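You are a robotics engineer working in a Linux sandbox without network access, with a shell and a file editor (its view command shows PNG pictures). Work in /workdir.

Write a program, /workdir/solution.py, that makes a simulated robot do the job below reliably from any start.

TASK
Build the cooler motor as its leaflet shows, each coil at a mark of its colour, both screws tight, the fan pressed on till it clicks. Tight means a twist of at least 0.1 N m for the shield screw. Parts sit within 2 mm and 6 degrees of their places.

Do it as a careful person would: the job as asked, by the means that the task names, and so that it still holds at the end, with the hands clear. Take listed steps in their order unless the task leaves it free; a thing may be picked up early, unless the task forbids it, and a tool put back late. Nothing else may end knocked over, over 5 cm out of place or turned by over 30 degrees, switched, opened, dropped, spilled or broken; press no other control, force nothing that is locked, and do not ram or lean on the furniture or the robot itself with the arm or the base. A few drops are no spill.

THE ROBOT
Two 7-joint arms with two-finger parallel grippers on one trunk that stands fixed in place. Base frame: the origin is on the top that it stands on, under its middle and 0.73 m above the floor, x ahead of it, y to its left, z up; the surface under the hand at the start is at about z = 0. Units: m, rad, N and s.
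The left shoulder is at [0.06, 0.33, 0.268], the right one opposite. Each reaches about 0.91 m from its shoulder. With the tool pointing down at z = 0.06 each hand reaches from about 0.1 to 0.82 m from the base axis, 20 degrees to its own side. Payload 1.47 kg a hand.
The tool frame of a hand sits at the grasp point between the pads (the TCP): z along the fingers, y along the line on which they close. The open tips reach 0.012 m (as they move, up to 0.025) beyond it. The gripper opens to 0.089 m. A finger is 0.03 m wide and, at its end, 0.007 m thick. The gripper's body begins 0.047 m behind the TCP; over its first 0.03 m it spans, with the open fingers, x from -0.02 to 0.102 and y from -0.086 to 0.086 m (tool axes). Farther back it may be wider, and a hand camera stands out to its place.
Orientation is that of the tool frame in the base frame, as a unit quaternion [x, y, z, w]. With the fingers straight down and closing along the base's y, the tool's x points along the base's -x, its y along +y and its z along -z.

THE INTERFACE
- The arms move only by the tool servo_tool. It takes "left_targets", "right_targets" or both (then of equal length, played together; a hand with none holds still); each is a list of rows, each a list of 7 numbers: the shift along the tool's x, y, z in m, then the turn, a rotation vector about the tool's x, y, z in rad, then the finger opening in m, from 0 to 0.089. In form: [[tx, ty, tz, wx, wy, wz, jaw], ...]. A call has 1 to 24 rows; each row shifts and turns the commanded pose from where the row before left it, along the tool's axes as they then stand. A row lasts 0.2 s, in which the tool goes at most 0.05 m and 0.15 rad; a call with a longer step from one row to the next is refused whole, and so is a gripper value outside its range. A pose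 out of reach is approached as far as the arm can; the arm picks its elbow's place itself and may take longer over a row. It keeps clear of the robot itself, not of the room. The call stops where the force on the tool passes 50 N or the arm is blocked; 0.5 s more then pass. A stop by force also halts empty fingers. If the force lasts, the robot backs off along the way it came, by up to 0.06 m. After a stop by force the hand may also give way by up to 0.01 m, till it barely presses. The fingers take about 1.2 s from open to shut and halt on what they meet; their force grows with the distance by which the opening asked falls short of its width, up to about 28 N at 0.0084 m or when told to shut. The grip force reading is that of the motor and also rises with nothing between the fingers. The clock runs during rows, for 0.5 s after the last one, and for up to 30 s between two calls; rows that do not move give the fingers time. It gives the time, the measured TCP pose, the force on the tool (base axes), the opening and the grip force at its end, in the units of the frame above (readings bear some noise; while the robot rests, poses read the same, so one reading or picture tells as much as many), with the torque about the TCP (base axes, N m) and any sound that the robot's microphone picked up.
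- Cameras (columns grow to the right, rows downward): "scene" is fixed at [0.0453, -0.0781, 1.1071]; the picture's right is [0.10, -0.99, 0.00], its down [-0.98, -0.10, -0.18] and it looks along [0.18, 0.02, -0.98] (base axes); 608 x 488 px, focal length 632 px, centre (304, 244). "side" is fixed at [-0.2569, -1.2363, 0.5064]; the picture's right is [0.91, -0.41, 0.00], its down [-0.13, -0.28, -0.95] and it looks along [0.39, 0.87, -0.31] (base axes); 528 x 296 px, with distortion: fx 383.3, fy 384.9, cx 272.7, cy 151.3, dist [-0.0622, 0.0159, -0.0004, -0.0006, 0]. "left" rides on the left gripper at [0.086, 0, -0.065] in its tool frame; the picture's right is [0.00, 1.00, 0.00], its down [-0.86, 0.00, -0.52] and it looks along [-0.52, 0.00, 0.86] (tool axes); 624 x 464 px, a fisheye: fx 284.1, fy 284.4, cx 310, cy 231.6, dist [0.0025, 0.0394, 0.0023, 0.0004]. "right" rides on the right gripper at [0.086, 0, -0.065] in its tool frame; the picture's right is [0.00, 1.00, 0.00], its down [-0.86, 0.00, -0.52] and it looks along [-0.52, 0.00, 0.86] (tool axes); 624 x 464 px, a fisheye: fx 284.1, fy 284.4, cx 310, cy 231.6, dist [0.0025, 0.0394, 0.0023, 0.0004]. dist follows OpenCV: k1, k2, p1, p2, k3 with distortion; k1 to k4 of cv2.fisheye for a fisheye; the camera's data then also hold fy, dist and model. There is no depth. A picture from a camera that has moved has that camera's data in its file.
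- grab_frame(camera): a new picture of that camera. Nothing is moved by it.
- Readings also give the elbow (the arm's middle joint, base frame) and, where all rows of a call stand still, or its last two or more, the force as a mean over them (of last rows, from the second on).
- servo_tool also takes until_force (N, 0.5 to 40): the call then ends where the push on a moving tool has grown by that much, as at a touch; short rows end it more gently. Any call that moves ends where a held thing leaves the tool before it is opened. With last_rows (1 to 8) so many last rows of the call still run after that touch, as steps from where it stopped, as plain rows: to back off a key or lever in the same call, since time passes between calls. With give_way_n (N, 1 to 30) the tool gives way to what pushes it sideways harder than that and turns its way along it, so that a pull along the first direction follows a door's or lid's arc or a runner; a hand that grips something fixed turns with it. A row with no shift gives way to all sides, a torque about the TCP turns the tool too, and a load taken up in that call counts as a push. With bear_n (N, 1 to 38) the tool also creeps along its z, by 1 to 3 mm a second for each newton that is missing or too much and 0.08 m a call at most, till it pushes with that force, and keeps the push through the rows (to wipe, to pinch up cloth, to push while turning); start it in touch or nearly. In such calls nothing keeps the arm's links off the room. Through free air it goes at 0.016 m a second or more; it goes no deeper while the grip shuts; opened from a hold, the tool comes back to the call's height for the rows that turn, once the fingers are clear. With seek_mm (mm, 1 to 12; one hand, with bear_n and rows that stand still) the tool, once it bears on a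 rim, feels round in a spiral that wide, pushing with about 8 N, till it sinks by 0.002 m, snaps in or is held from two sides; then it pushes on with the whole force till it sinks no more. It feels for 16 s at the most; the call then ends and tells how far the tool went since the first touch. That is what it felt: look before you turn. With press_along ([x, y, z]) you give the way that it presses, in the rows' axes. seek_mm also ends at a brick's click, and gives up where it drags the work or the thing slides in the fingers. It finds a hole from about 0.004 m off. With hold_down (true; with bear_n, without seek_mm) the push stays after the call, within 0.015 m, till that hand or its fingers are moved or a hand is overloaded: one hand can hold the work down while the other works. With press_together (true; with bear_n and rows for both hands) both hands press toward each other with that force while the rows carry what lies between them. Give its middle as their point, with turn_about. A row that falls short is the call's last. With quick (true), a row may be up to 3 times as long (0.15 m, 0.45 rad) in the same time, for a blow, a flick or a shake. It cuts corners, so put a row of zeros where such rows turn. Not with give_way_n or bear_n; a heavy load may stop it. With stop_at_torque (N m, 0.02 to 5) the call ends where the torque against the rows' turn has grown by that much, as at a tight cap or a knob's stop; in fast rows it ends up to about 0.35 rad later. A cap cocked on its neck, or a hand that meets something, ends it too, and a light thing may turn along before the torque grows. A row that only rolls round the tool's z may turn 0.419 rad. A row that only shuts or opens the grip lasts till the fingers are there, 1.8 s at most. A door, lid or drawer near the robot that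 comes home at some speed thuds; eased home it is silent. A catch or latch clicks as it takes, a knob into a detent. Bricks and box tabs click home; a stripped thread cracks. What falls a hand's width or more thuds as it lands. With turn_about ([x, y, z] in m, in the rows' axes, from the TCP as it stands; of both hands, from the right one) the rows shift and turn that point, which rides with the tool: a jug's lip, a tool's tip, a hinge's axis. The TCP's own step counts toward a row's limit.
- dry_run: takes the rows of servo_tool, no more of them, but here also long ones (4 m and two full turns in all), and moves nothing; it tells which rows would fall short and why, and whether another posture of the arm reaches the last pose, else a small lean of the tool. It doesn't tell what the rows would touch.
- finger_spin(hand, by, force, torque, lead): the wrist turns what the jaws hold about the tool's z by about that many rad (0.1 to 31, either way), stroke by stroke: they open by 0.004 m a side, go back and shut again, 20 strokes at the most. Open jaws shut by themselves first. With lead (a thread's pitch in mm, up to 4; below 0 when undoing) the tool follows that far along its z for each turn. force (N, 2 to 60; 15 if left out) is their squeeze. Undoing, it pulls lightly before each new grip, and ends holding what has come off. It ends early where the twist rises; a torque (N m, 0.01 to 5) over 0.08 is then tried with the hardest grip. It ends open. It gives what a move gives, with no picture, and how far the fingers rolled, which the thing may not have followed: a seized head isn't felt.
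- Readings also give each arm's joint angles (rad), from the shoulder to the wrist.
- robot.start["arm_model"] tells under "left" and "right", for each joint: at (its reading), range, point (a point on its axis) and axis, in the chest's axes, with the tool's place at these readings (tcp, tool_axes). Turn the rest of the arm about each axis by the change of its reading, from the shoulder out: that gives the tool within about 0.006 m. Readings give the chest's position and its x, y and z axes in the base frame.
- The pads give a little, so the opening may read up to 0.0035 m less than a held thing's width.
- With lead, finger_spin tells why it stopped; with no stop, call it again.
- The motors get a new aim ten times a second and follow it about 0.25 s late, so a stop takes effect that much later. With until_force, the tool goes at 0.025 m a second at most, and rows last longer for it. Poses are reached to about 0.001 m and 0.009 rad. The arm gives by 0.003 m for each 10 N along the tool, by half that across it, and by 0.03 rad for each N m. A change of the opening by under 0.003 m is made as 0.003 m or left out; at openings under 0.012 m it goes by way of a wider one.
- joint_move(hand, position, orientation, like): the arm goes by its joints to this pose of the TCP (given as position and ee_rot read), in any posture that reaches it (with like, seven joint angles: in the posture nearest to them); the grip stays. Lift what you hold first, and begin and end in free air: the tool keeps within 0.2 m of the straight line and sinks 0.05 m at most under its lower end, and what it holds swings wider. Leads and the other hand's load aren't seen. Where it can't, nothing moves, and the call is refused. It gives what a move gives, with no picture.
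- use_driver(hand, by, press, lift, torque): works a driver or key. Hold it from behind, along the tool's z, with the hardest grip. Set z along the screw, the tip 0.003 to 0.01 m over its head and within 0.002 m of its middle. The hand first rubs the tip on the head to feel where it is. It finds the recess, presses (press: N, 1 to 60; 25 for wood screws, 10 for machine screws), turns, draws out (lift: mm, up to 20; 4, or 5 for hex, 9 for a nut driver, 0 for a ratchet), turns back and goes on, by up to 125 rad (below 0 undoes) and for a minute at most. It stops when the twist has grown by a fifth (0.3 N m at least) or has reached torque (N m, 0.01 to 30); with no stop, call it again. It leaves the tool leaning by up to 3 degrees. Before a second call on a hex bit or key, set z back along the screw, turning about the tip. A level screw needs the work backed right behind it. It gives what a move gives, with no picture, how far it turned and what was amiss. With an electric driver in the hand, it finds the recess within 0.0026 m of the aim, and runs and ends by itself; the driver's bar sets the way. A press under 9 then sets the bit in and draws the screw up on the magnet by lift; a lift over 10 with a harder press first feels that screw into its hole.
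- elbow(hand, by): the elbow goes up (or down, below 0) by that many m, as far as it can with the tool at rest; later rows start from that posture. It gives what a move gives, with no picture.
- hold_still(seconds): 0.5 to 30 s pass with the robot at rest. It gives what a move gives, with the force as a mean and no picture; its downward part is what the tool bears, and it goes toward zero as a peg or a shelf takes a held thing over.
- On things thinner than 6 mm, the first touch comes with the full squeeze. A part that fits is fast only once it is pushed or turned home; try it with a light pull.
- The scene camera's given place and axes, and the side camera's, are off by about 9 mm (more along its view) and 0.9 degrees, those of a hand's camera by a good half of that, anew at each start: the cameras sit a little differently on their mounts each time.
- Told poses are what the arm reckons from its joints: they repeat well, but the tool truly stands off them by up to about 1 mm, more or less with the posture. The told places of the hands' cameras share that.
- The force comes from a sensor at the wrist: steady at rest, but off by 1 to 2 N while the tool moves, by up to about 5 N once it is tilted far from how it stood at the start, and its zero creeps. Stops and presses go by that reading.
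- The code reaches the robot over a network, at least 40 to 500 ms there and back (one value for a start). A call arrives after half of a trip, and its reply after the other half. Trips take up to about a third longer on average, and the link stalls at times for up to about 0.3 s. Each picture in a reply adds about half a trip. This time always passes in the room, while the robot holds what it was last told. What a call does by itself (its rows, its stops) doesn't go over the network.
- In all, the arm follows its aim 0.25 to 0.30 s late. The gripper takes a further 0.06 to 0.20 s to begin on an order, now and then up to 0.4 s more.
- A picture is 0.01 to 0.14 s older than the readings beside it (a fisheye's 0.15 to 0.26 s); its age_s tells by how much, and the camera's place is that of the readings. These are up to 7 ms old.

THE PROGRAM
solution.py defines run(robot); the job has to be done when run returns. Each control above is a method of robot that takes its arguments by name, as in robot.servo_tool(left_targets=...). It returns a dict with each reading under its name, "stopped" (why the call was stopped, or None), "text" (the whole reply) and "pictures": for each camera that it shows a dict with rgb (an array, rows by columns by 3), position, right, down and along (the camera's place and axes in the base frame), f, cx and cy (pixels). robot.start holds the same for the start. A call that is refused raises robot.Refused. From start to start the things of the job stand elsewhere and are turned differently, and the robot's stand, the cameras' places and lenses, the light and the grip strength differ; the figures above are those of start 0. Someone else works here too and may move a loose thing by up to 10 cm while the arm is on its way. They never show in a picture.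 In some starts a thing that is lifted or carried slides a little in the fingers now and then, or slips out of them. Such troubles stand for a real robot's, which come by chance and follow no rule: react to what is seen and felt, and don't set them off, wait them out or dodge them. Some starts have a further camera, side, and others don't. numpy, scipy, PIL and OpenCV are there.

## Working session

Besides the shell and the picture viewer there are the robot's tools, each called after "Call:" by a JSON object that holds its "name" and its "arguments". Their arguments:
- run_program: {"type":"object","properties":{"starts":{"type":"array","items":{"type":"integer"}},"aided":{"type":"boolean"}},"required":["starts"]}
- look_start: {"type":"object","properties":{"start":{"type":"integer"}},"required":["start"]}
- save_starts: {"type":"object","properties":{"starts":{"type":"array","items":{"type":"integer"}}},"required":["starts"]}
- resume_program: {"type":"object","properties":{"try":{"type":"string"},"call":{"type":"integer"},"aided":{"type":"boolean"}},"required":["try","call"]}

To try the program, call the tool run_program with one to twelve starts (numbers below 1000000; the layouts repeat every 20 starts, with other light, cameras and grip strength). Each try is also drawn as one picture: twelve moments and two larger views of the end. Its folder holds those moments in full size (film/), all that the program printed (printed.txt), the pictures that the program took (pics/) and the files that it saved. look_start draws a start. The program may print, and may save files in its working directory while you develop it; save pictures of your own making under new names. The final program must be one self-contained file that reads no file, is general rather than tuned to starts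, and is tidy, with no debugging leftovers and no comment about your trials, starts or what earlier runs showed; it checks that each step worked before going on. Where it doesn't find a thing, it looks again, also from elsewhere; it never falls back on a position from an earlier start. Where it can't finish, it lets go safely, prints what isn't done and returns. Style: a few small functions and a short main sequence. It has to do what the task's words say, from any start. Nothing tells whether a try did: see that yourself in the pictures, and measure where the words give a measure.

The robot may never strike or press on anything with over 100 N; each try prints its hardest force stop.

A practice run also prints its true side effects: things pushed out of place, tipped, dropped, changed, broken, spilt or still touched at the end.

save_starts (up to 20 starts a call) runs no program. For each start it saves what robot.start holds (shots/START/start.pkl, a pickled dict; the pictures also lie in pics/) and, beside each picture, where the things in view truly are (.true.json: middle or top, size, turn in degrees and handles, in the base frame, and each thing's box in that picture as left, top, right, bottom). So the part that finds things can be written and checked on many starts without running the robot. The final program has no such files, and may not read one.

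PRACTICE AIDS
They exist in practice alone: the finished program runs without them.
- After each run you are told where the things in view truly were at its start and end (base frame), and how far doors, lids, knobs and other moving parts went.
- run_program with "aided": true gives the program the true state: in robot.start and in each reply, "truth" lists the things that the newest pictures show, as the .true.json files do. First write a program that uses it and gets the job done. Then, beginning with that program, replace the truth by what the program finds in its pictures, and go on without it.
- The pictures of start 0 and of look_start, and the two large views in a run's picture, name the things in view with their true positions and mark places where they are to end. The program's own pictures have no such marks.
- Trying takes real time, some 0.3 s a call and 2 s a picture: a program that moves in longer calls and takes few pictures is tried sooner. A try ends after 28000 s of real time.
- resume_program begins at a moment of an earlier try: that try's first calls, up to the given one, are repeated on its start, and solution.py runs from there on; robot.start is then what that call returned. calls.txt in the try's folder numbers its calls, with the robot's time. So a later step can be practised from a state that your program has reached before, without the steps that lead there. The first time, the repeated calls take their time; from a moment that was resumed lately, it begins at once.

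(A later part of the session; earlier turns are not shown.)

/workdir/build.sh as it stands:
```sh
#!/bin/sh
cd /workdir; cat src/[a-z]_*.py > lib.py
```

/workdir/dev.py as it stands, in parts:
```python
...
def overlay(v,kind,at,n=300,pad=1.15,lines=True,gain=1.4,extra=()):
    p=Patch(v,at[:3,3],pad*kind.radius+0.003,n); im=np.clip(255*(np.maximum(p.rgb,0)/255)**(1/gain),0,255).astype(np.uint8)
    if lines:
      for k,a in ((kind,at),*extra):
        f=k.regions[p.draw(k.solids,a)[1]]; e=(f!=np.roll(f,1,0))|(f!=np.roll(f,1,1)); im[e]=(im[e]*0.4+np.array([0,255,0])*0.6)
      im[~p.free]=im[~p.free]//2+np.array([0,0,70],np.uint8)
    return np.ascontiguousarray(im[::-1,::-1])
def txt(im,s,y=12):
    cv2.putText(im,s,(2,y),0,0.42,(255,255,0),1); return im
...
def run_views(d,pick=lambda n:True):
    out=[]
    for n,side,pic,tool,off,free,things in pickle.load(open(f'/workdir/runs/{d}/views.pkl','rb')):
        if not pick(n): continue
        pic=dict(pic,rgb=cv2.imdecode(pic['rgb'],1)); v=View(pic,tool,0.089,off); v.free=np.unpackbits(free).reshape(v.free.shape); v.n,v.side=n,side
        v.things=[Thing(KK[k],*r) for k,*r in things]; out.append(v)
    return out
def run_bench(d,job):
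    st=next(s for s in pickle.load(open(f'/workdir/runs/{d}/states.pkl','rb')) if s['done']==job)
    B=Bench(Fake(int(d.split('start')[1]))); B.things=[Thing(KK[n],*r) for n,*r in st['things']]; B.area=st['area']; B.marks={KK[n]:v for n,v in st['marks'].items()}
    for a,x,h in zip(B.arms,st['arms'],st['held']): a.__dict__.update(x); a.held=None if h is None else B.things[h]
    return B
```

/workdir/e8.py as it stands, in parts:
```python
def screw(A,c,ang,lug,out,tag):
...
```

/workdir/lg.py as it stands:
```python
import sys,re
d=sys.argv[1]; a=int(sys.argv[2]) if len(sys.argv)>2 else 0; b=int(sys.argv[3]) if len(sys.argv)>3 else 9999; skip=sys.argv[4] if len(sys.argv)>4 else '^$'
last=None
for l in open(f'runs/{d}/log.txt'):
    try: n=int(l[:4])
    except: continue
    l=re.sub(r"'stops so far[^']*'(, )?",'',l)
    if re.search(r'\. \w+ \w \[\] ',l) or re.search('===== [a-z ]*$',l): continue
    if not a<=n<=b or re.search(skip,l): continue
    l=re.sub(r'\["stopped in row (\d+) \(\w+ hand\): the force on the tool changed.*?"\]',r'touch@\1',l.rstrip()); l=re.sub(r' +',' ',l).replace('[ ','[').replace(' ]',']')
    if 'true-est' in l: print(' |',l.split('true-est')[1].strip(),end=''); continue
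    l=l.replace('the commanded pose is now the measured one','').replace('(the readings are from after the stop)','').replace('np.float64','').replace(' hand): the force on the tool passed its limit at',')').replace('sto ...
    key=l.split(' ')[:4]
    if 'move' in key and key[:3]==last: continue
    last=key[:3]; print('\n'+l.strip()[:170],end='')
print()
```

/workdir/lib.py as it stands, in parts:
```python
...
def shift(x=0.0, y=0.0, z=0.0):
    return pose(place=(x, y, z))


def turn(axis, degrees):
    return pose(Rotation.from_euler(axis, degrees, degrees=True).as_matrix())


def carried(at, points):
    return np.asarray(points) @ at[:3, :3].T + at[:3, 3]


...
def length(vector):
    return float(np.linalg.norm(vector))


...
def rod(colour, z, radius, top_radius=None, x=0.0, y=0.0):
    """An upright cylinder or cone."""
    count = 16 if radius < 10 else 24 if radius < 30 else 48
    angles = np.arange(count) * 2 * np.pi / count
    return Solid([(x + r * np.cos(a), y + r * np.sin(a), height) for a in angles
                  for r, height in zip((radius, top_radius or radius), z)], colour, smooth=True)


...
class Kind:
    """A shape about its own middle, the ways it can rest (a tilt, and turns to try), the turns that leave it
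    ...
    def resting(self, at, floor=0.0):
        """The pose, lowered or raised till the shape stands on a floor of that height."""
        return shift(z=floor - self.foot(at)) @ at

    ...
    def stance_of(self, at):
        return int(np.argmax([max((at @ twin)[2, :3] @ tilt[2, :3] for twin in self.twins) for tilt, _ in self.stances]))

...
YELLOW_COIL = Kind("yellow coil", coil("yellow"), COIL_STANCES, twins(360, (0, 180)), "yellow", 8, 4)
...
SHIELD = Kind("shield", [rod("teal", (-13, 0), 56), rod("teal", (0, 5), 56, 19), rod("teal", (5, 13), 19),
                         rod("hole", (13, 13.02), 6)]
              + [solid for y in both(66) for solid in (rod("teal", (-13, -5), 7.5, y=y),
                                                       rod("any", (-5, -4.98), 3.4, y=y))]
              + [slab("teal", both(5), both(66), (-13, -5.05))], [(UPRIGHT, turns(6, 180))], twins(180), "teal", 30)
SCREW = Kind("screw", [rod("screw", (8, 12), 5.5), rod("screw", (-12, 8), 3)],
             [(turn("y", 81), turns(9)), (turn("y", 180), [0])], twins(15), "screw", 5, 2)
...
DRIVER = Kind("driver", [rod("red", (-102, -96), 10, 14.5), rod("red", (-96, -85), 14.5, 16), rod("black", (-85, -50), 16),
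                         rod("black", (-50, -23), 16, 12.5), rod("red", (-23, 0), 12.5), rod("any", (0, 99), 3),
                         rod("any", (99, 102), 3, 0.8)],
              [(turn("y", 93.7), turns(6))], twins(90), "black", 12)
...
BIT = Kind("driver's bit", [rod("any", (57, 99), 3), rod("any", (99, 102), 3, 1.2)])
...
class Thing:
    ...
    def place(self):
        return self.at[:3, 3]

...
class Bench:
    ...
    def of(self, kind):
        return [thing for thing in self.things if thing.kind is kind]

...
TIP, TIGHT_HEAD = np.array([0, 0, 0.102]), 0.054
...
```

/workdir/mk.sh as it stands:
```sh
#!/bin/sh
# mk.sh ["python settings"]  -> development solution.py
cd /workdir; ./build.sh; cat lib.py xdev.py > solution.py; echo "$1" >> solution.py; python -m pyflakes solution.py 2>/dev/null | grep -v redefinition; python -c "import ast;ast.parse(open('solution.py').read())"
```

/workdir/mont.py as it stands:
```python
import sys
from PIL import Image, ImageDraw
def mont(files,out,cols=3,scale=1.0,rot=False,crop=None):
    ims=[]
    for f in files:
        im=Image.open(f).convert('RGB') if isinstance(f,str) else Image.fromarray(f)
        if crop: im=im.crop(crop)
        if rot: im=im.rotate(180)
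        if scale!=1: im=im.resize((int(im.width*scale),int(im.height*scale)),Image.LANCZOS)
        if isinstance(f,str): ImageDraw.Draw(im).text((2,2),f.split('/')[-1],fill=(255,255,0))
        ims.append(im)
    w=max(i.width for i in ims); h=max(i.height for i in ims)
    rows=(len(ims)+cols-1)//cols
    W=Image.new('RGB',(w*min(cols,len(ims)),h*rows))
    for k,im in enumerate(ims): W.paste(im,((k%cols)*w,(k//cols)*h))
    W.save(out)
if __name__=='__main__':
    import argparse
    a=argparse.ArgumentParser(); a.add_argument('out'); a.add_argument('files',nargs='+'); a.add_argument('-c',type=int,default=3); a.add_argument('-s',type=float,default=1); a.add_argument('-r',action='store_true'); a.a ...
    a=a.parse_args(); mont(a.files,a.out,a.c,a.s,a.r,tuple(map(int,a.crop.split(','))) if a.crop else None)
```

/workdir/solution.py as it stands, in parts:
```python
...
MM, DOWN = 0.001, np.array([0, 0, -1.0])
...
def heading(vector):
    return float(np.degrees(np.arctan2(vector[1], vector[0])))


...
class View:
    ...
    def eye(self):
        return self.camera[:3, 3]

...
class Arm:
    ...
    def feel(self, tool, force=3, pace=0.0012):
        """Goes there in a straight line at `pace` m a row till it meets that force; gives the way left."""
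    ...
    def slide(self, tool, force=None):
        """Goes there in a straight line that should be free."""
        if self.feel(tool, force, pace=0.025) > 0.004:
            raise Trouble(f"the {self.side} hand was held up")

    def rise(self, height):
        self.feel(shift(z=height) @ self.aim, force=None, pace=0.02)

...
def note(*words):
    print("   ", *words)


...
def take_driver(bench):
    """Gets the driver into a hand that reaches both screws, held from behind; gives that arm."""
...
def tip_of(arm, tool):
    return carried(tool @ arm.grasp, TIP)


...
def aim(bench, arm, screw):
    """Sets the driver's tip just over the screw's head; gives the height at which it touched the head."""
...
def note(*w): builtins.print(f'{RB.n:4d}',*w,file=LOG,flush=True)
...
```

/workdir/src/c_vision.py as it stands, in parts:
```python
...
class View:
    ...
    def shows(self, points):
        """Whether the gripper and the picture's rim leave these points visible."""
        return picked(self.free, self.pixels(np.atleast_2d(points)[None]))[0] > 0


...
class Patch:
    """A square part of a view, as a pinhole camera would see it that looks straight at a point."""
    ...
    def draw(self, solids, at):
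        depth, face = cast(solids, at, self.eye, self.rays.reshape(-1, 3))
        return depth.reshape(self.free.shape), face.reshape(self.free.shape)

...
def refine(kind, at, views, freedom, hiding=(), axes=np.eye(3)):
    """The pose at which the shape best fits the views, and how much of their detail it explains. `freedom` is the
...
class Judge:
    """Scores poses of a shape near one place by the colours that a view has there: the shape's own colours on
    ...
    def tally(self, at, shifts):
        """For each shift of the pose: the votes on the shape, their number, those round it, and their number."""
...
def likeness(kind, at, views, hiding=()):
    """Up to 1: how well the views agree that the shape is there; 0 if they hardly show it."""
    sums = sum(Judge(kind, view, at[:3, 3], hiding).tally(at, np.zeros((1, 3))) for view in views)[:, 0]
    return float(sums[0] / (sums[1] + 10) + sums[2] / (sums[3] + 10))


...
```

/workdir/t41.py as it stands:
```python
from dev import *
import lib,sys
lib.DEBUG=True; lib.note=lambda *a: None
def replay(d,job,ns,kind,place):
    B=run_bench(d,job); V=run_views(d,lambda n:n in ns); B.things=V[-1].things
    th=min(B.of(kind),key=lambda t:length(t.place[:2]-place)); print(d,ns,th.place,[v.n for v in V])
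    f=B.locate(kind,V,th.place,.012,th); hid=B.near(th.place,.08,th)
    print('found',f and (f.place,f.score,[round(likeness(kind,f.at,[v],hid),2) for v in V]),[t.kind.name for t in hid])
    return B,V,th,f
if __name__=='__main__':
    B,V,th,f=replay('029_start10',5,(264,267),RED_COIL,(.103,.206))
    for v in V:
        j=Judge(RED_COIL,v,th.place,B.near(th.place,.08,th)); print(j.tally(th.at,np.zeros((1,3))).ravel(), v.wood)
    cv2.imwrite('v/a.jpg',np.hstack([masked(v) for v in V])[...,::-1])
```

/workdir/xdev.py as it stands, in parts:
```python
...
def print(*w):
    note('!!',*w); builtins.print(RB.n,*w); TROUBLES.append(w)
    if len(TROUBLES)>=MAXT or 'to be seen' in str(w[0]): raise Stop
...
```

View /workdir/v/a.jpg

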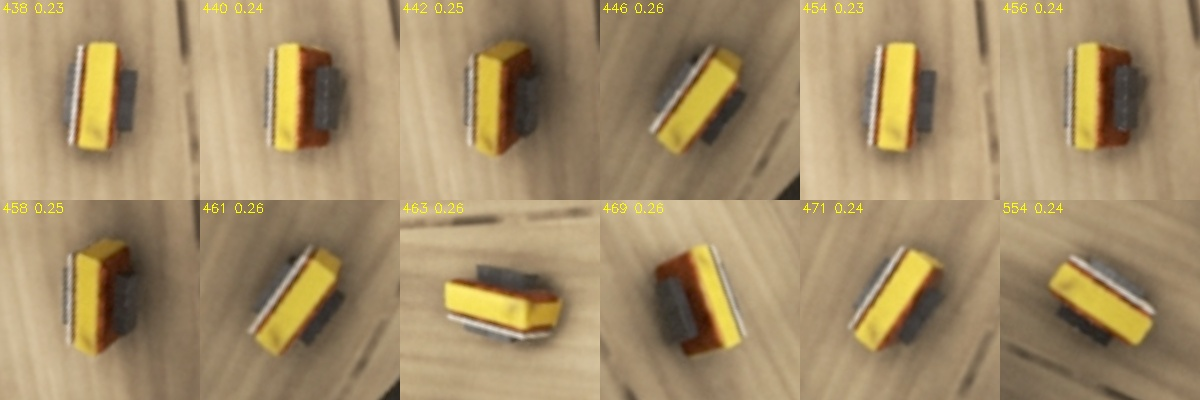

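```bash
cd /workdir; cat > t60.py <<'E'
from t41 import *
ims=[]; V=run_views('032_start14',lambda n:n in (435,451,438,440,463,469))
th=min((t for t in V[0].things if t.kind is YELLOW_COIL),key=lambda t:length(t.place[:2]-(.25,.165))); print(th.at, YELLOW_COIL.stance_of(th.at))
for v in V:
    ims+=[txt(overlay(v,YELLOW_COIL,th.at,n=220,pad=1.5,lines=l),str(v.n)) for l in (False,True)]
    j=Judge(YELLOW_COIL,v,th.place,[]); print(v.n,j.tally(th.at,np.zeros((1,3))).ravel())
cv2.imwrite('v/a.jpg',np.vstack([np.hstack(ims[:6]),np.hstack(ims[6:])])[...,::-1])
E
python t60.py | cut -c1-200
```

```text
[[-0.9565  0.2191 -0.1927  0.25  ]
 [ 0.1878 -0.043  -0.9813  0.1663]
 [-0.2233 -0.9748 -0.      0.0137]
 [ 0.      0.      0.      1.    ]] 3
435 [0. 0. 0. 0.]
438 [219.427  361.     -11.0406 198.    ]
440 [ 56.507 302.     -5.524 194.   ]
451 [0. 0. 0. 0.]
463 [110.621  331.     -20.8394 212.    ]
469 [  6.601  267.      -6.3464 220.    ]
```

View /workdir/v/a.jpg

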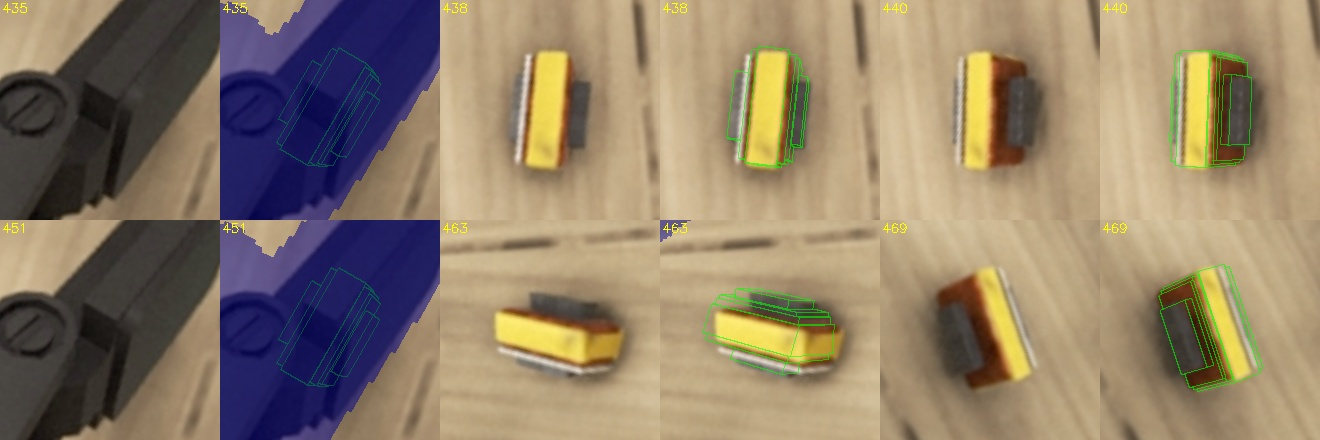

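```bash
cd /workdir
python lg.py 032_start1 541 720 'move|track housing|touch@' | cut -c1-235 | head -70
```

```text
541 ===== job 17 t 1175.9 real 2781 cpu 269
545 confirm driver 0.78 [-0.6 -0.2 0. -0. -0. -0.4]
548 confirm driver 0.72 [0.1 0.2 -0. -0. -0. 0.1]
551 gap 28.1 27.5
554 held driver [0.8 0.4 2.7 -0.8 1.5 0.7]
557 . servo_tool r touch@14 [-0.1 -0.5 1.3]
563 confirm driver 0.74 [-1.1 1.2 -0. -0. 0. -0.7]
566 confirm driver 0.73 [0.4 -0.3 -0. -0. 0. 0.1]
569 gap 28.1 27.5
572 held driver [1. -0. -1.8 0.8 0.8 0.]
578 gap 29.1 32.0
585 . servo_tool r touch@23 [0.7 0.2 0.8]
585 driver longer by 0.5
587 held driver [-2.8 0.3 0. -0.2 -1.3 -0.]
587 held driver [0.1 -0. 0. -0. 0. 0.]
587 held driver [1.1 0. 0. -0.1 0.2 0.]
590 track shield [0.84 0.84] [-1.9 -2.1 -0.2 0. 0. -0.6] 0.0 | [0.2 -2.8 0.6] yaw -89.0 2 tilt 0
593 track shield [0.81 0.81] [-0.5 0.1 -2.3 -0. -0. -0.4] 0.0 | [2. -0.6 0.6] yaw -89.0 1 tilt 0
598 . servo_tool r touch@10 [0.6 0.1 0.5]
598 touched [353.5 -256.1 57.1] [352.8 -255.2 48.1]
600 . use_driver r ['turned: 9.46'] [0.7 0.3 -0.6]
600 driven None
601 . use_driver r ['turned: 21.118'] [1. 0.3 -0.7]
601 driven None
602 . use_driver r ['turned: 7.575', 'stopped: the twist has grown'] [0.7 0.5 0.7]
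602 driven the twist has grown
607 . servo_tool r touch@24 [0.6 0.4 0.6]
607 driver longer by -0.6
609 held driver [-3.5 -0.6 0. 0.6 -2.6 -0.]
609 held driver [0.1 -0. 0. -0.1 -0.1 -0.]
609 held driver [1.7 -0. 0. -0.1 0.2 0.]
612 track shield [0.83 0.83] [-2.3 -6.2 -0.2 -0. -0. 1.7] 0.0 | [0.5 -6.7 0.6] yaw -86.0 1 tilt 0
615 track shield [0.8 0.8] [0. -0.2 -3.2 0. -0. 0.1] 0.0 | [2.8 -0.5 0.6] yaw -86.0 3 tilt 0
620 . servo_tool r touch@14 [1.1 0.1 0.7]
620 touched [354.6 -262.4 52.] [352.6 -261.6 48.1]
626 . servo_tool r touch@23 [0.7 0.2 0.7]
626 driver longer by 0.2
628 held driver [-2.7 0.1 0. 0. -2.6 -0.]
628 held driver [-0.3 0.1 0. -0.1 -0.6 0.]
628 held driver [1.1 0.1 0. 0.1 0.1 0.]
631 track shield [0.81 0.81] [1.1 -0.3 -0.2 -0. 0. 0.6] 0.0 | [2.8 -0.3 0.6] yaw -86.0 3 tilt 0
634 track shield [0.83 0.83] [0. -0.3 -2.6 -0. -0. 0.4] 0.0 | [1.7 0. 0.6] yaw -86.0 3 tilt 0
639 . servo_tool r touch@13 [0.6 0.2 0.8]
639 touched [346.4 -130.4 50.4] [346. -130.4 47.9]
641 . use_driver r ['turned: 6.039', 'stopped: the bit has left its recess'] [1.4 0.6 0.8]
641 driven the bit has left its recess
641 !! the screw is not tight yet (the bit has left its recess); trying again
646 . servo_tool r touch@24 [0.8 0.4 0.9]
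646 driver longer by -0.5
648 held driver [-3.1 0.4 0. -0.3 -2.1 -0.]
648 held driver [-0.3 0.1 0. -0.3 -0.3 -0.]
648 held driver [1. -0. 0. 0. 0.1 0.]
651 track shield [0.81 0.81] [0. 0.4 -0.2 -0. 0. -1.] 0.0 | [1.7 0.3 0.6] yaw -86.0 4 tilt 0
654 track shield [0.83 0.83] [0.1 -0.2 -2.9 -0. -0. 0.6] 0.0 | [1.6 -0.1 0.6] yaw -86.0 3 tilt 0
659 . servo_tool r touch@14 [0.5 0.3 0.7]
659 touched [347.2 -130.7 50.9] [346.6 -130.1 47.9]
661 . use_driver r ['turned: 0.0', 'stopped: the bit has slid off the head'] [0.9 0.4 -0.5]
661 driven the bit has slid off the head
661 !! the screw is not tight yet (the bit has slid off the head); trying again
666 . servo_tool r touch@23 [0.5 0.5 0.7]
666 driver longer by 0.9
668 held driver [-0.8 -0.2 0. 0.2 1.1 0.]
668 held driver [-0. -0. -0. -0. 0.2 0.]
668 held driver [1.3 0.3 -0. 0.1 0.2 0.]
671 track shield [0.82 0.82] [-0. 0.2 -0.2 -0. 0. -0.] 0.0 | [1.5 0.1 0.6] yaw -86.0 3 tilt 0
674 track shield [0.83 0.83] [-0.2 -0.4 -2.1 -0. -0. -0.] 0.0 | [1.5 -0.1 0.6] yaw -86.0 3 tilt 0
679 . servo_tool r touch@7 [0.6 0.5 0.7]
679 touched [347.1 -130.9 59.2] [346.5 -130.4 47.9]
681 . use_driver r ['turned: 0.576', 'stopped: the bit has slid off the head'] [0.8 0.4 -0.4]
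```

```bash
cd /workdir; cat > t61.py <<'E'
from dev import *
import sys
ims=[]
for d,ns in (('032_start1',(597,638,658,678,698)),('032_start11',range(0,999))):
    if len(ns)>9: 
        import re; ns=[int(m[1])-1 for l in open(f'runs/{d}/log.txt') for m in [re.match(r'\s*(\d+) touched',l)] if m][:5]
    row=[[],[]]
    for v in run_views(d,lambda n:n in ns):
        D=next(t for t in v.things if t.kind is DRIVER); tip=carried(D.at,TIP); S=min((t for t in v.things if t.kind is SCREW),key=lambda t:length(t.place-tip)); sh=next(t for t in v.things if t.kind is SHIELD)
        K=Kind('x',[rod('any',(0,1),14)]); c=shift(*S.place+(0,0,.012))
        p=Patch(v,c[:3,3],.022,280); im=np.clip(255*(np.maximum(p.rgb,0)/255)**(1/1.4),0,255).astype(np.uint8); raw=im.copy()
        for k,a,col in ((SHIELD,sh.at,(0,0,255)),(Kind('h',SCREW.solids[:1]),S.at,(0,255,0)),(BIT,D.at,(255,0,0))):
            f=k.regions[p.draw(k.solids,a)[1]]; e=(f!=np.roll(f,1,0))|(f!=np.roll(f,1,1)); im[e]=im[e]*.4+np.array(col)*.6
        row[0].append(txt(np.ascontiguousarray(im[::-1,::-1]),f'{d} {v.n} tipz {tip[2]*1e3:.0f}'))
    ims.append(np.hstack((row[0]+[row[0][0]*0]*5)[:5]))
cv2.imwrite('v/a.jpg',np.vstack(ims)[...,::-1])
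E
python t61.py; python lg.py 032_start11 560 900 'move|track|touch@|held|confirm|gap|driven' | cut -c1-150 | grep -A22 "job 17"
```

```text
583 ===== job 17 t 1291.5 real 2916 cpu 313
609 . servo_tool l touch@21 [-1.2 -0.6 0.7]
609 driver longer by 2.1 | [-2.1 -0.9 0.5] yaw -91.0 180 tilt 0 | [2. -1.2 0.5] yaw -91.0 179 tilt 0
622 . servo_tool l touch@8 [-1.5 -0.3 0.1]
622 touched [352.6 77.5 58.5] [353.2 77.1 48.]
624 . use_driver l ['turned: 6.161', 'stopped: the bit has found no recess'] [-0.9 -0.9 -0.5]
624 !! the screw is not tight yet (the bit has found no recess); trying again
630 . servo_tool l touch@3 [-0.9 -1.1 0.9]
630 driver longer by -4.2 | [2.2 -1.1 0.5] yaw -91.0 180 tilt 0 | [2.7 -1.1 0.5] yaw -91.0 -180 tilt 0
643 . servo_tool l touch@10 [-0.5 -0.7 1.1]
643 touched [353. 77.8 56.2] [352.6 76.9 48.]
645 . use_driver l ['turned: 15.673'] [-1.2 -0.7 -0.8]
646 . use_driver l ['turned: 11.781', 'stopped: the twist has grown'] [-1.1 -0.6 0.9]
651 . servo_tool l touch@23 [-1.3 -0.4 0.7]
651 driver longer by -0.2 | [2.4 -0.9 0.5] yaw -91.0 -180 tilt 0 | [2.9 -0.8 0.5] yaw -91.0 -180 tilt 0
664 . servo_tool l touch@13 [-0.4 0.1 -0.2]
664 touched [353.5 77.2 52.1] [352.1 76.7 48.]
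670 . servo_tool l touch@24 [-1.1 -0.4 1.2]
670 driver longer by -0.3 | [2.5 -0.7 0.5] yaw -91.0 -179 tilt 0 | [0.9 -1.6 0.5] yaw -91.0 -179 tilt 0
683 . servo_tool l touch@6 [-0.7 -0.3 0.5]
683 touched [353.9 -54.6 60.3] [353.8 -54.2 48.]
685 . use_driver l ['turned: 1.065'] [-1.8 -0.3 -1.]
686 . use_driver l ['turned: 0.0', 'stopped: the bit has found no recess'] [-1.2 -0.4 -0.9]
```

View /workdir/v/a.jpg

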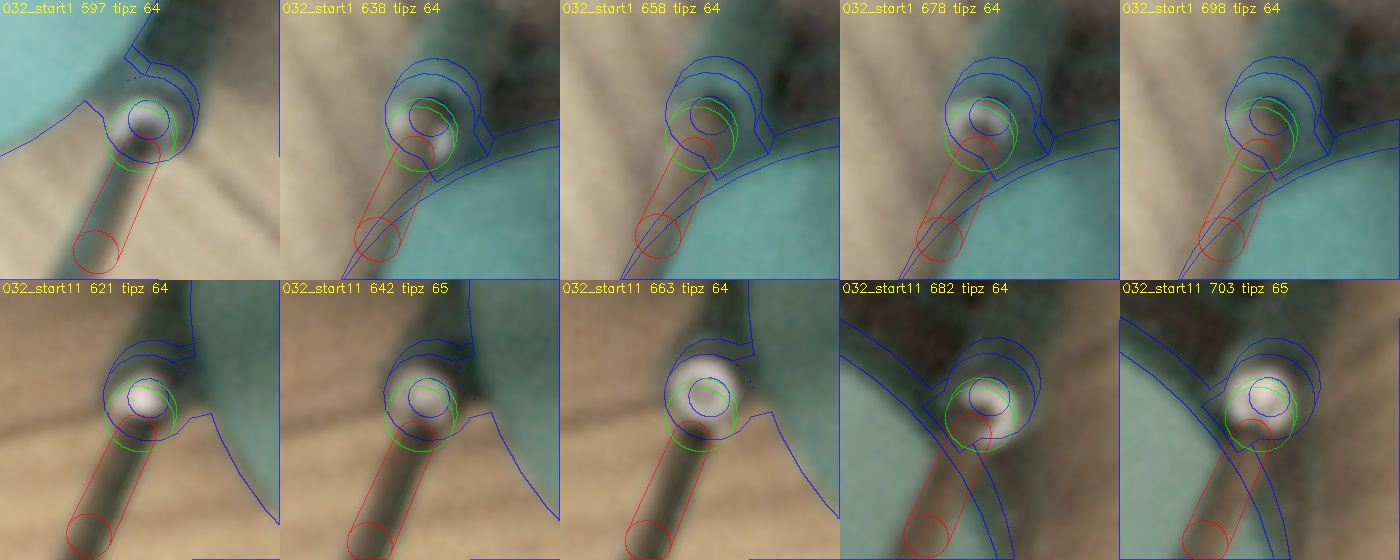

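```bash
cd /workdir; cat > x_map.py <<'E'
def tighten(bench, screw):
    arm = take_driver(bench)
    aim(bench, arm, screw)
    tip = tip_of(arm, np.eye(4)); base = arm.aim.copy(); base[:3,3] += np.r_[screw.place[:2], 0.064] - carried(base, tip)
    note('heading', round(heading(base[:3,0])), 'tip', tip)
    for axis in (0, 1):
        row = []
        for d in np.arange(-7.5, 7.6, 1.5):
            t = base @ shift(*np.eye(3)[axis] * d * MM)
            arm.slide(shift(z=0.004) @ t); arm.slide(t); start = tip_of(arm, arm.tool)
            arm.feel(shift(z=-0.012) @ t, force=2, pace=0.001); end = tip_of(arm, arm.tool)
            off = (start - screw.place) @ base[:3,:3] * 1e3
            row.append(f'{off[axis]:.1f}:{end[2]*1e3:.1f}')
            arm.rise(0.066 - end[2])
        note('MAP', 'xy'[axis], *row)
    arm.rise(0.03)
def return_driver(bench, home): raise Stop
E
./mk.sh "STOP=99; MAXT=4; RESUME=('032_start1',17)"; cat x_map.py >> solution.py; grep -h "job 17" runs/032_start{1,11,19}/log.txt runs/031_start0/log.txt; sed -n '541p' runs/032_start1/calls.txt; grep -c REFUSED runs/032_start1/log.txt
```

```text
 541 ===== job 17 t 1175.9 real 2781 cpu 269
 583 ===== job 17 t 1291.5 real 2916 cpu 313
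 644 ===== job 17 t 1668.3 real 3494 cpu 352
 598 ===== job 17 t 1442.3 real 298 cpu 11
541 1175.9 s servo_tool
4
```

Call:
{"name": "resume_program", "arguments": {"try": "032_start1", "call": 541, "aided": true}}

```text
start 1: the program ran to its end; ended at 1579 s after 228 calls; force stops 1, the hardest at 50 N; side effects: cm driver is still touched; picture: runs/033_start1/film.png
truly, at the start (base frame, m): blued spring washer middle [0.24, -0.372, 0.015], turned -90.0 degrees; sealed motor bearing middle [0.24, -0.427, 0.018], turned -90.0 degrees; red pole coil middle [0.287, 0.068, 0.02], turned 141.0 degrees; yellow pole coil middle [0.201, -0.166, 0.02], turned 45.0 degrees; red pole coil middle [0.137, -0.047, 0.02], turned -172.0 degrees; yellow pole coil middle [0.263, -0.034, 0.02], turned 25.0 degrees; red pole coil middle [0.204, 0.034, 0.02], turned 134.0 degrees; yellow pole coil middle [0.129, 0.027, 0.02], turned -134.0 degrees; red pole coil middle [0.127, 0.098, 0.02], turned 34.0 degrees; yellow pole coil middle [0.282, 0.162, 0.02], turned -99.0 degrees; cage rotor middle [0.454, -0.258, 0.042], turned 4.0 degrees; brass rotor spacer middle [0.4, -0.583, 0.005], turned -162.0 degrees; sealed motor bearing middle [0.24, -0.483, 0.018], turned -90.0 degrees; upper motor shield middle [0.435, -0.025, 0.013], turned -10.0 degrees; black water slinger middle [0.094, -0.418, 0.003], turned 67.0 degrees; shield screw middle [0.506, -0.334, 0.004], turned -55.0 degrees
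truly, at the end (base frame, m): blued spring washer middle [0.353, -0.192, 0.005], turned -6.0 degrees; sealed motor bearing middle [0.353, -0.192, 0.01], turned -33.0 degrees; red pole coil middle [0.318, -0.188, 0.03], turned 177.0 degrees; yellow pole coil middle [0.38, -0.168, 0.03], turned 40.0 degrees; red pole coil middle [0.35, -0.227, 0.03], turned -96.0 degrees; yellow pole coil middle [0.33, -0.165, 0.03], turned 131.0 degrees; red pole coil middle [0.388, -0.194, 0.03], turned -6.0 degrees; yellow pole coil middle [0.326, -0.215, 0.03], turned -140.0 degrees; red pole coil middle [0.356, -0.156, 0.03], turned 85.0 degrees; yellow pole coil middle [0.376, -0.219, 0.03], turned -50.0 degrees; cage rotor middle [0.353, -0.191, 0.049], turned 29.0 degrees; brass rotor spacer middle [0.353, -0.192, 0.049], turned -113.0 degrees; sealed motor bearing middle [0.353, -0.191, 0.057], turned 41.0 degrees; upper motor shield middle [0.353, -0.191, 0.055], turned -95.0 degrees; black water slinger middle [0.094, -0.418, 0.003], turned 67.0 degrees; shield screw middle [0.358, -0.126, 0.048], turned 72.0 degrees
598 the driver missed the screw; trying again
675 the right hand was held up; trying again
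751 the right hand was held up; trying again
769 the driver missed the screw; trying again
calls 769 t 1578.6 real 694
```

```bash
cd /workdir; python lg.py 033_start1 541 800 'move|touch@|confirm|gap' | grep -v "servo_tool" | cut -c1-235 | head -60
```

```text
541 ===== job 17 t 0 real 0 cpu 2
554 held driver [1. 0.3 2.4 -1.2 1.4 0.9]
572 held driver [0.9 0.2 -2. 0.8 0.9 -0.1]
585 driver longer by 0.4
587 held driver [-3.3 0.1 0. 0.2 -1.3 -0.]
587 held driver [0.2 -0.1 0. -0.1 0.1 0.]
587 held driver [0.9 0.4 -0. 0.1 0.2 0.]
590 track shield [0.8 0.8] [-2.7 -2.9 -0.2 -0. -0. 1.1] 0.0 | [-0.8 -3.8 0.6] yaw -95.0 2 tilt 0
593 track shield [0.76 0.76] [-0.6 -0.2 -2.5 0. -0. 0.9] 0.0 | [1.8 -0.9 0.6] yaw -95.0 3 tilt 0
598 !! the driver missed the screw; trying again
603 driver longer by 0.1
605 held driver [-1. -0.2 0. 0.2 -0.2 -0.]
605 held driver [0.1 -0. 0. -0.1 0.1 -0.]
605 held driver [0.9 0.6 0. 0. 0.2 0.]
608 track shield [0.77 0.77] [0.3 -0.2 -0.2 -0. 0. 1.6] 0.0 | [2.4 -0.6 0.6] yaw -95.0 4 tilt 0
611 track shield [0.74 0.74] [-0.2 0.4 -2. 0. -0. 0.4] 0.0 | [2.1 -0.4 0.6] yaw -95.0 6 tilt 0
616 touched [358. -256.8 48.2] [357.8 -255.8 48.1]
617 heading 20 tip [-0.0041 0. 0.1741]
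661 MAP x -7.3:54.3 -6.7:53.8 -4.8:52.4 -3.6:52.3 -2.1:52.8 -0.0:53.1 1.1:53.6 2.4:53.9 4.3:53.9 5.4:54.3 7.0:54.2
675 !! the right hand was held up; trying again
680 driver longer by -0.0
682 held driver [-1. -0.4 0. 0.2 -0.2 -0.]
682 held driver [0.2 -0.1 0. -0.1 0.1 -0.]
682 held driver [1. 0.4 0. -0. 0.1 -0.]
685 track shield [0.78 0.78] [0.4 -0.4 -0.2 -0. 0. 0.1] 0.0 | [2.3 -0.8 0.6] yaw -95.0 6 tilt 0
688 track shield [0.76 0.76] [-0.4 0.1 -2.4 0. -0. -0.5] 0.0 | [1.8 -0.5 0.6] yaw -95.0 6 tilt 0
693 touched [357.9 -256.7 47.5] [357.4 -256. 48.1]
694 heading 20 tip [-0.0039 -0.0001 0.1741]
738 MAP x -7.4:53.7 -5.6:53.6 -4.2:52.5 -2.6:52.0 -0.9:52.9 0.4:53.3 2.0:53.4 3.3:53.7 4.7:53.9 5.6:54.7 7.6:54.7
751 !! the right hand was held up; trying again
756 driver longer by -0.1
758 held driver [-1.1 -0.4 0. 0.3 -0.1 -0.]
758 held driver [0.1 -0.1 0. -0.1 0.1 -0.]
758 held driver [1.3 0.7 0. 0. 0.2 -0.]
761 track shield [0.77 0.77] [-0.2 -0.1 -0.2 -0. 0. 0.2] 0.0 | [2.3 -0.6 0.6] yaw -95.0 6 tilt 0
764 track shield [0.74 0.74] [-0.3 0. -3.1 0. -0. -0.1] 0.0 | [2.5 -0.5 0.6] yaw -95.0 6 tilt 0
769 !! the driver missed the screw; trying again
```

```bash
cd /workdir; cat > t62.py <<'E'
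from dev import *
ims=[]
for d,ns in (('033_start1',(608,611)),('032_start11',(614,617)),('032_start19',range(660,700))):
    V=[v for v in run_views(d,lambda n:n in ns) if length(v.eye[:2]-next(t for t in v.things if t.kind is SHIELD).place[:2])<.2][:2]
    for v in V:
        sh=next(t for t in v.things if t.kind is SHIELD); ims.append(txt(overlay(v,SHIELD,sh.at,n=440,pad=1.25),f'{d} {v.n}'))
ims+=[ims[0]*0]*(-len(ims)%3)
cv2.imwrite('v/a.jpg',np.vstack([np.hstack(ims[i:i+3]) for i in range(0,len(ims),3)])[...,::-1])
E
python t62.py
```

```text
(no output)
```

View /workdir/v/a.jpg

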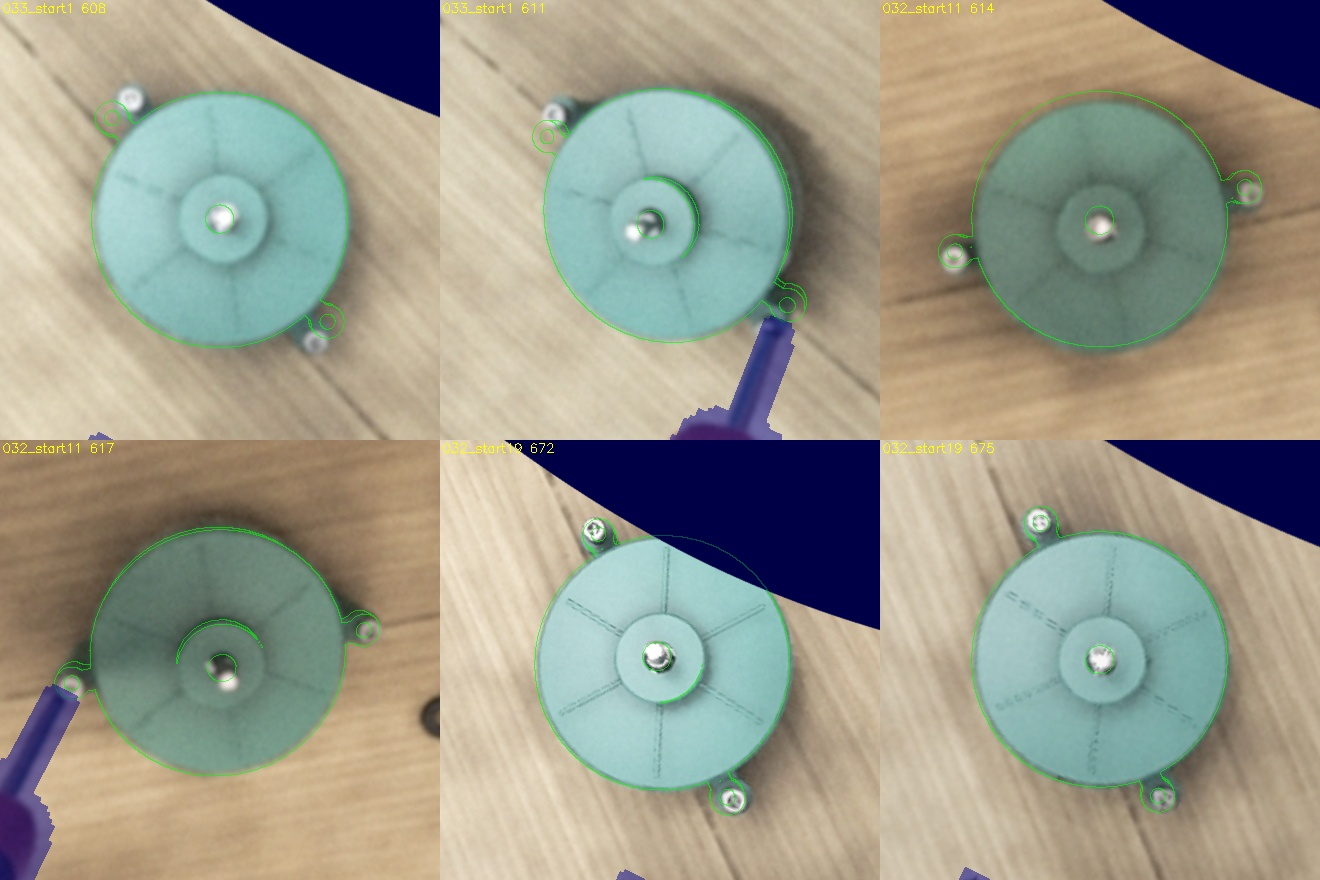

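```bash
cd /workdir; cat > t63.py <<'E'
from dev import *
import re
ims=[]
for d in ('032_start19','031_start0','032_start9','032_start15'):
    best=[]
    for v in run_views(d,lambda n:n<70 or n>640 or d[2]=='1'):
        D=next((t for t in v.things if t.kind is DRIVER),None) or run_bench(d,1).of(DRIVER)[0] if not best or v.n>70 else D
        tip=carried(D.at,TIP)
        if tip[2]<.02 and v.shows(tip)[0]: best.append((length(v.eye-tip),v,D))
        best=sorted(best,key=lambda b:b[0])[:2]
    for dist,v,D in best:
        at=refine(DRIVER,D.at,[v],(3,3,.01,.01,.01,2))[0]
        p=Patch(v,carried(at,(0,0,.092)),.02,300); im=np.clip(255*(np.maximum(p.rgb,0)/255)**(1/1.4),0,255).astype(np.uint8)
        f=p.draw(DRIVER.solids,at)[1]>=0; e=(f!=np.roll(f,1,0))|(f!=np.roll(f,1,1)); im[e]=im[e]*.5+np.array((0,255,0))*.5
        ims.append(txt(np.ascontiguousarray(im[::-1,::-1]),f'{d} {v.n} {dist:.2f}'))
ims+=[ims[0]*0]*(-len(ims)%4)
cv2.imwrite('v/a.jpg',np.vstack([np.hstack(ims[i:i+4]) for i in range(0,len(ims),4)])[...,::-1])
E
python t63.py
```

```text
(no output)
```

View /workdir/v/a.jpg

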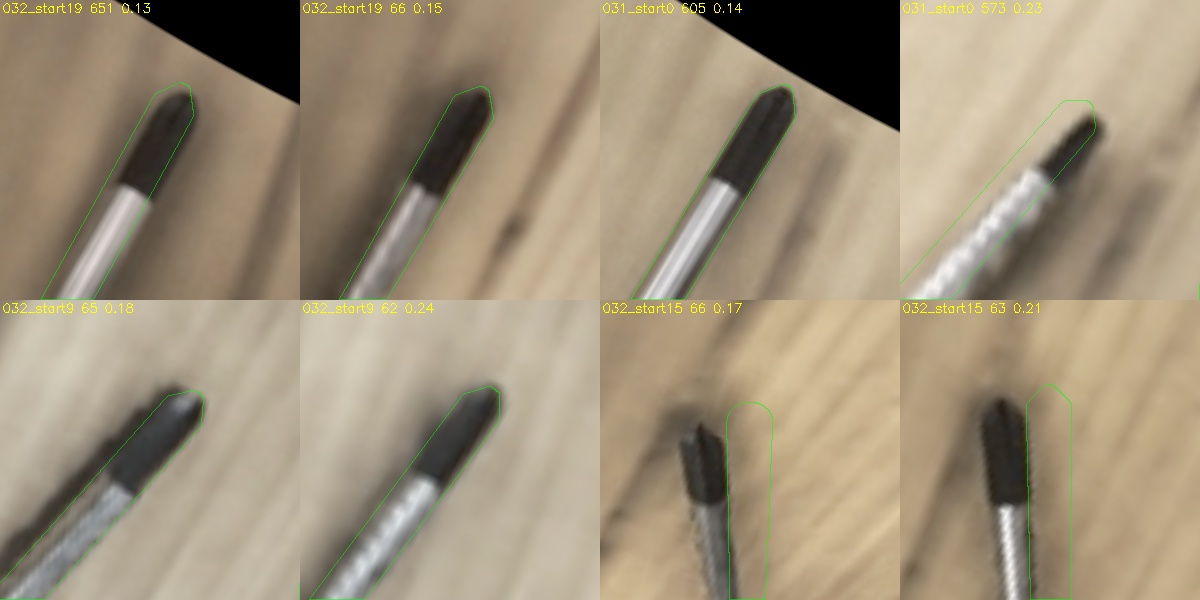

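```bash
cd /workdir
cat > t60.py <<'E'
from t41 import *
V=run_views('032_start14',lambda n:n in (435,438,440,463,469,446))
th=min((t for t in V[0].things if t.kind is YELLOW_COIL),key=lambda t:length(t.place[:2]-(.25,.165))); V=V[1:]
for roll in (0,25.8):
    at=YELLOW_COIL.resting(th.at@turn('z',roll if th.at[2,1]>0 else -roll))
    a,e=refine(YELLOW_COIL,at,V,(3,3,.01,.01,.01,5)); print(roll,a[2].round(3),e,[round(likeness(YELLOW_COIL,a,[v]),2) for v in V])
    a,e=refine(YELLOW_COIL,a,V,(3,3,3,10,10,5)); print('   free',a[2].round(3),e)
E
python t60.py
```

```text
0 [-0.223 -0.975  0.     0.014] 4200.861066569567 [0.54, 0.17, 0.52, 0.25, 0.0]
   free [-0.55  -0.835  0.001  0.011] 5053.1062670466645
25.8 [ 0.223 -0.975  0.     0.012] 766.3839772123786 [-0.03, -0.01, 0.03, -0.31, 0.02]
   free [-0.315 -0.945  0.09   0.012] 965.7417715634101
```

```bash
cd /workdir; cat > t60.py <<'E'
from t41 import *
V=run_views('032_start14',lambda n:n in (435,438,440,463,469,446))
th=min((t for t in V[0].things if t.kind is YELLOW_COIL),key=lambda t:length(t.place[:2]-(.25,.165))); V=V[1:]
rows=[np.hstack([txt(overlay(v,YELLOW_COIL,th.at,n=240,pad=1.2,lines=False),f'{(inverse(th.at)@v.camera)[:3,3].round(2)}') for v in V])]
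for roll in (0,25.8):
    at=YELLOW_COIL.resting(th.at@turn('z',roll if th.at[2,1]>0 else -roll))
    for i in range(3): at,e=refine(YELLOW_COIL,at,V,(3,3,3,10,10,5) if roll==0 else (3,3,.01,.01,.01,5))
    print(at[2].round(4),e)
    rows.append(np.hstack([overlay(v,YELLOW_COIL,at,n=240,pad=1.2) for v in V]))
cv2.imwrite('v/a.jpg',np.vstack(rows)[...,::-1])
E
python t60.py; grep -h "tilt 90\|tilt 8[0-9]\|tilt 9[0-9]" runs/0{28,29,32}_start*/log.txt | grep -v "tilt 81" | awk '{$1="";print}' | cut -c1-70 | sort -u | head
```

```text
[-0.6052 -0.796  -0.0036  0.0119] 4898.282077185329
[ 0.2232 -0.9748  0.      0.0116] 1044.9225180469623
 true-est [ 0. -1.3 -1.7] yaw -10.0 169 tilt 90
 true-est [-0.4 -0.5 -1.7] yaw -10.0 168 tilt 90
```

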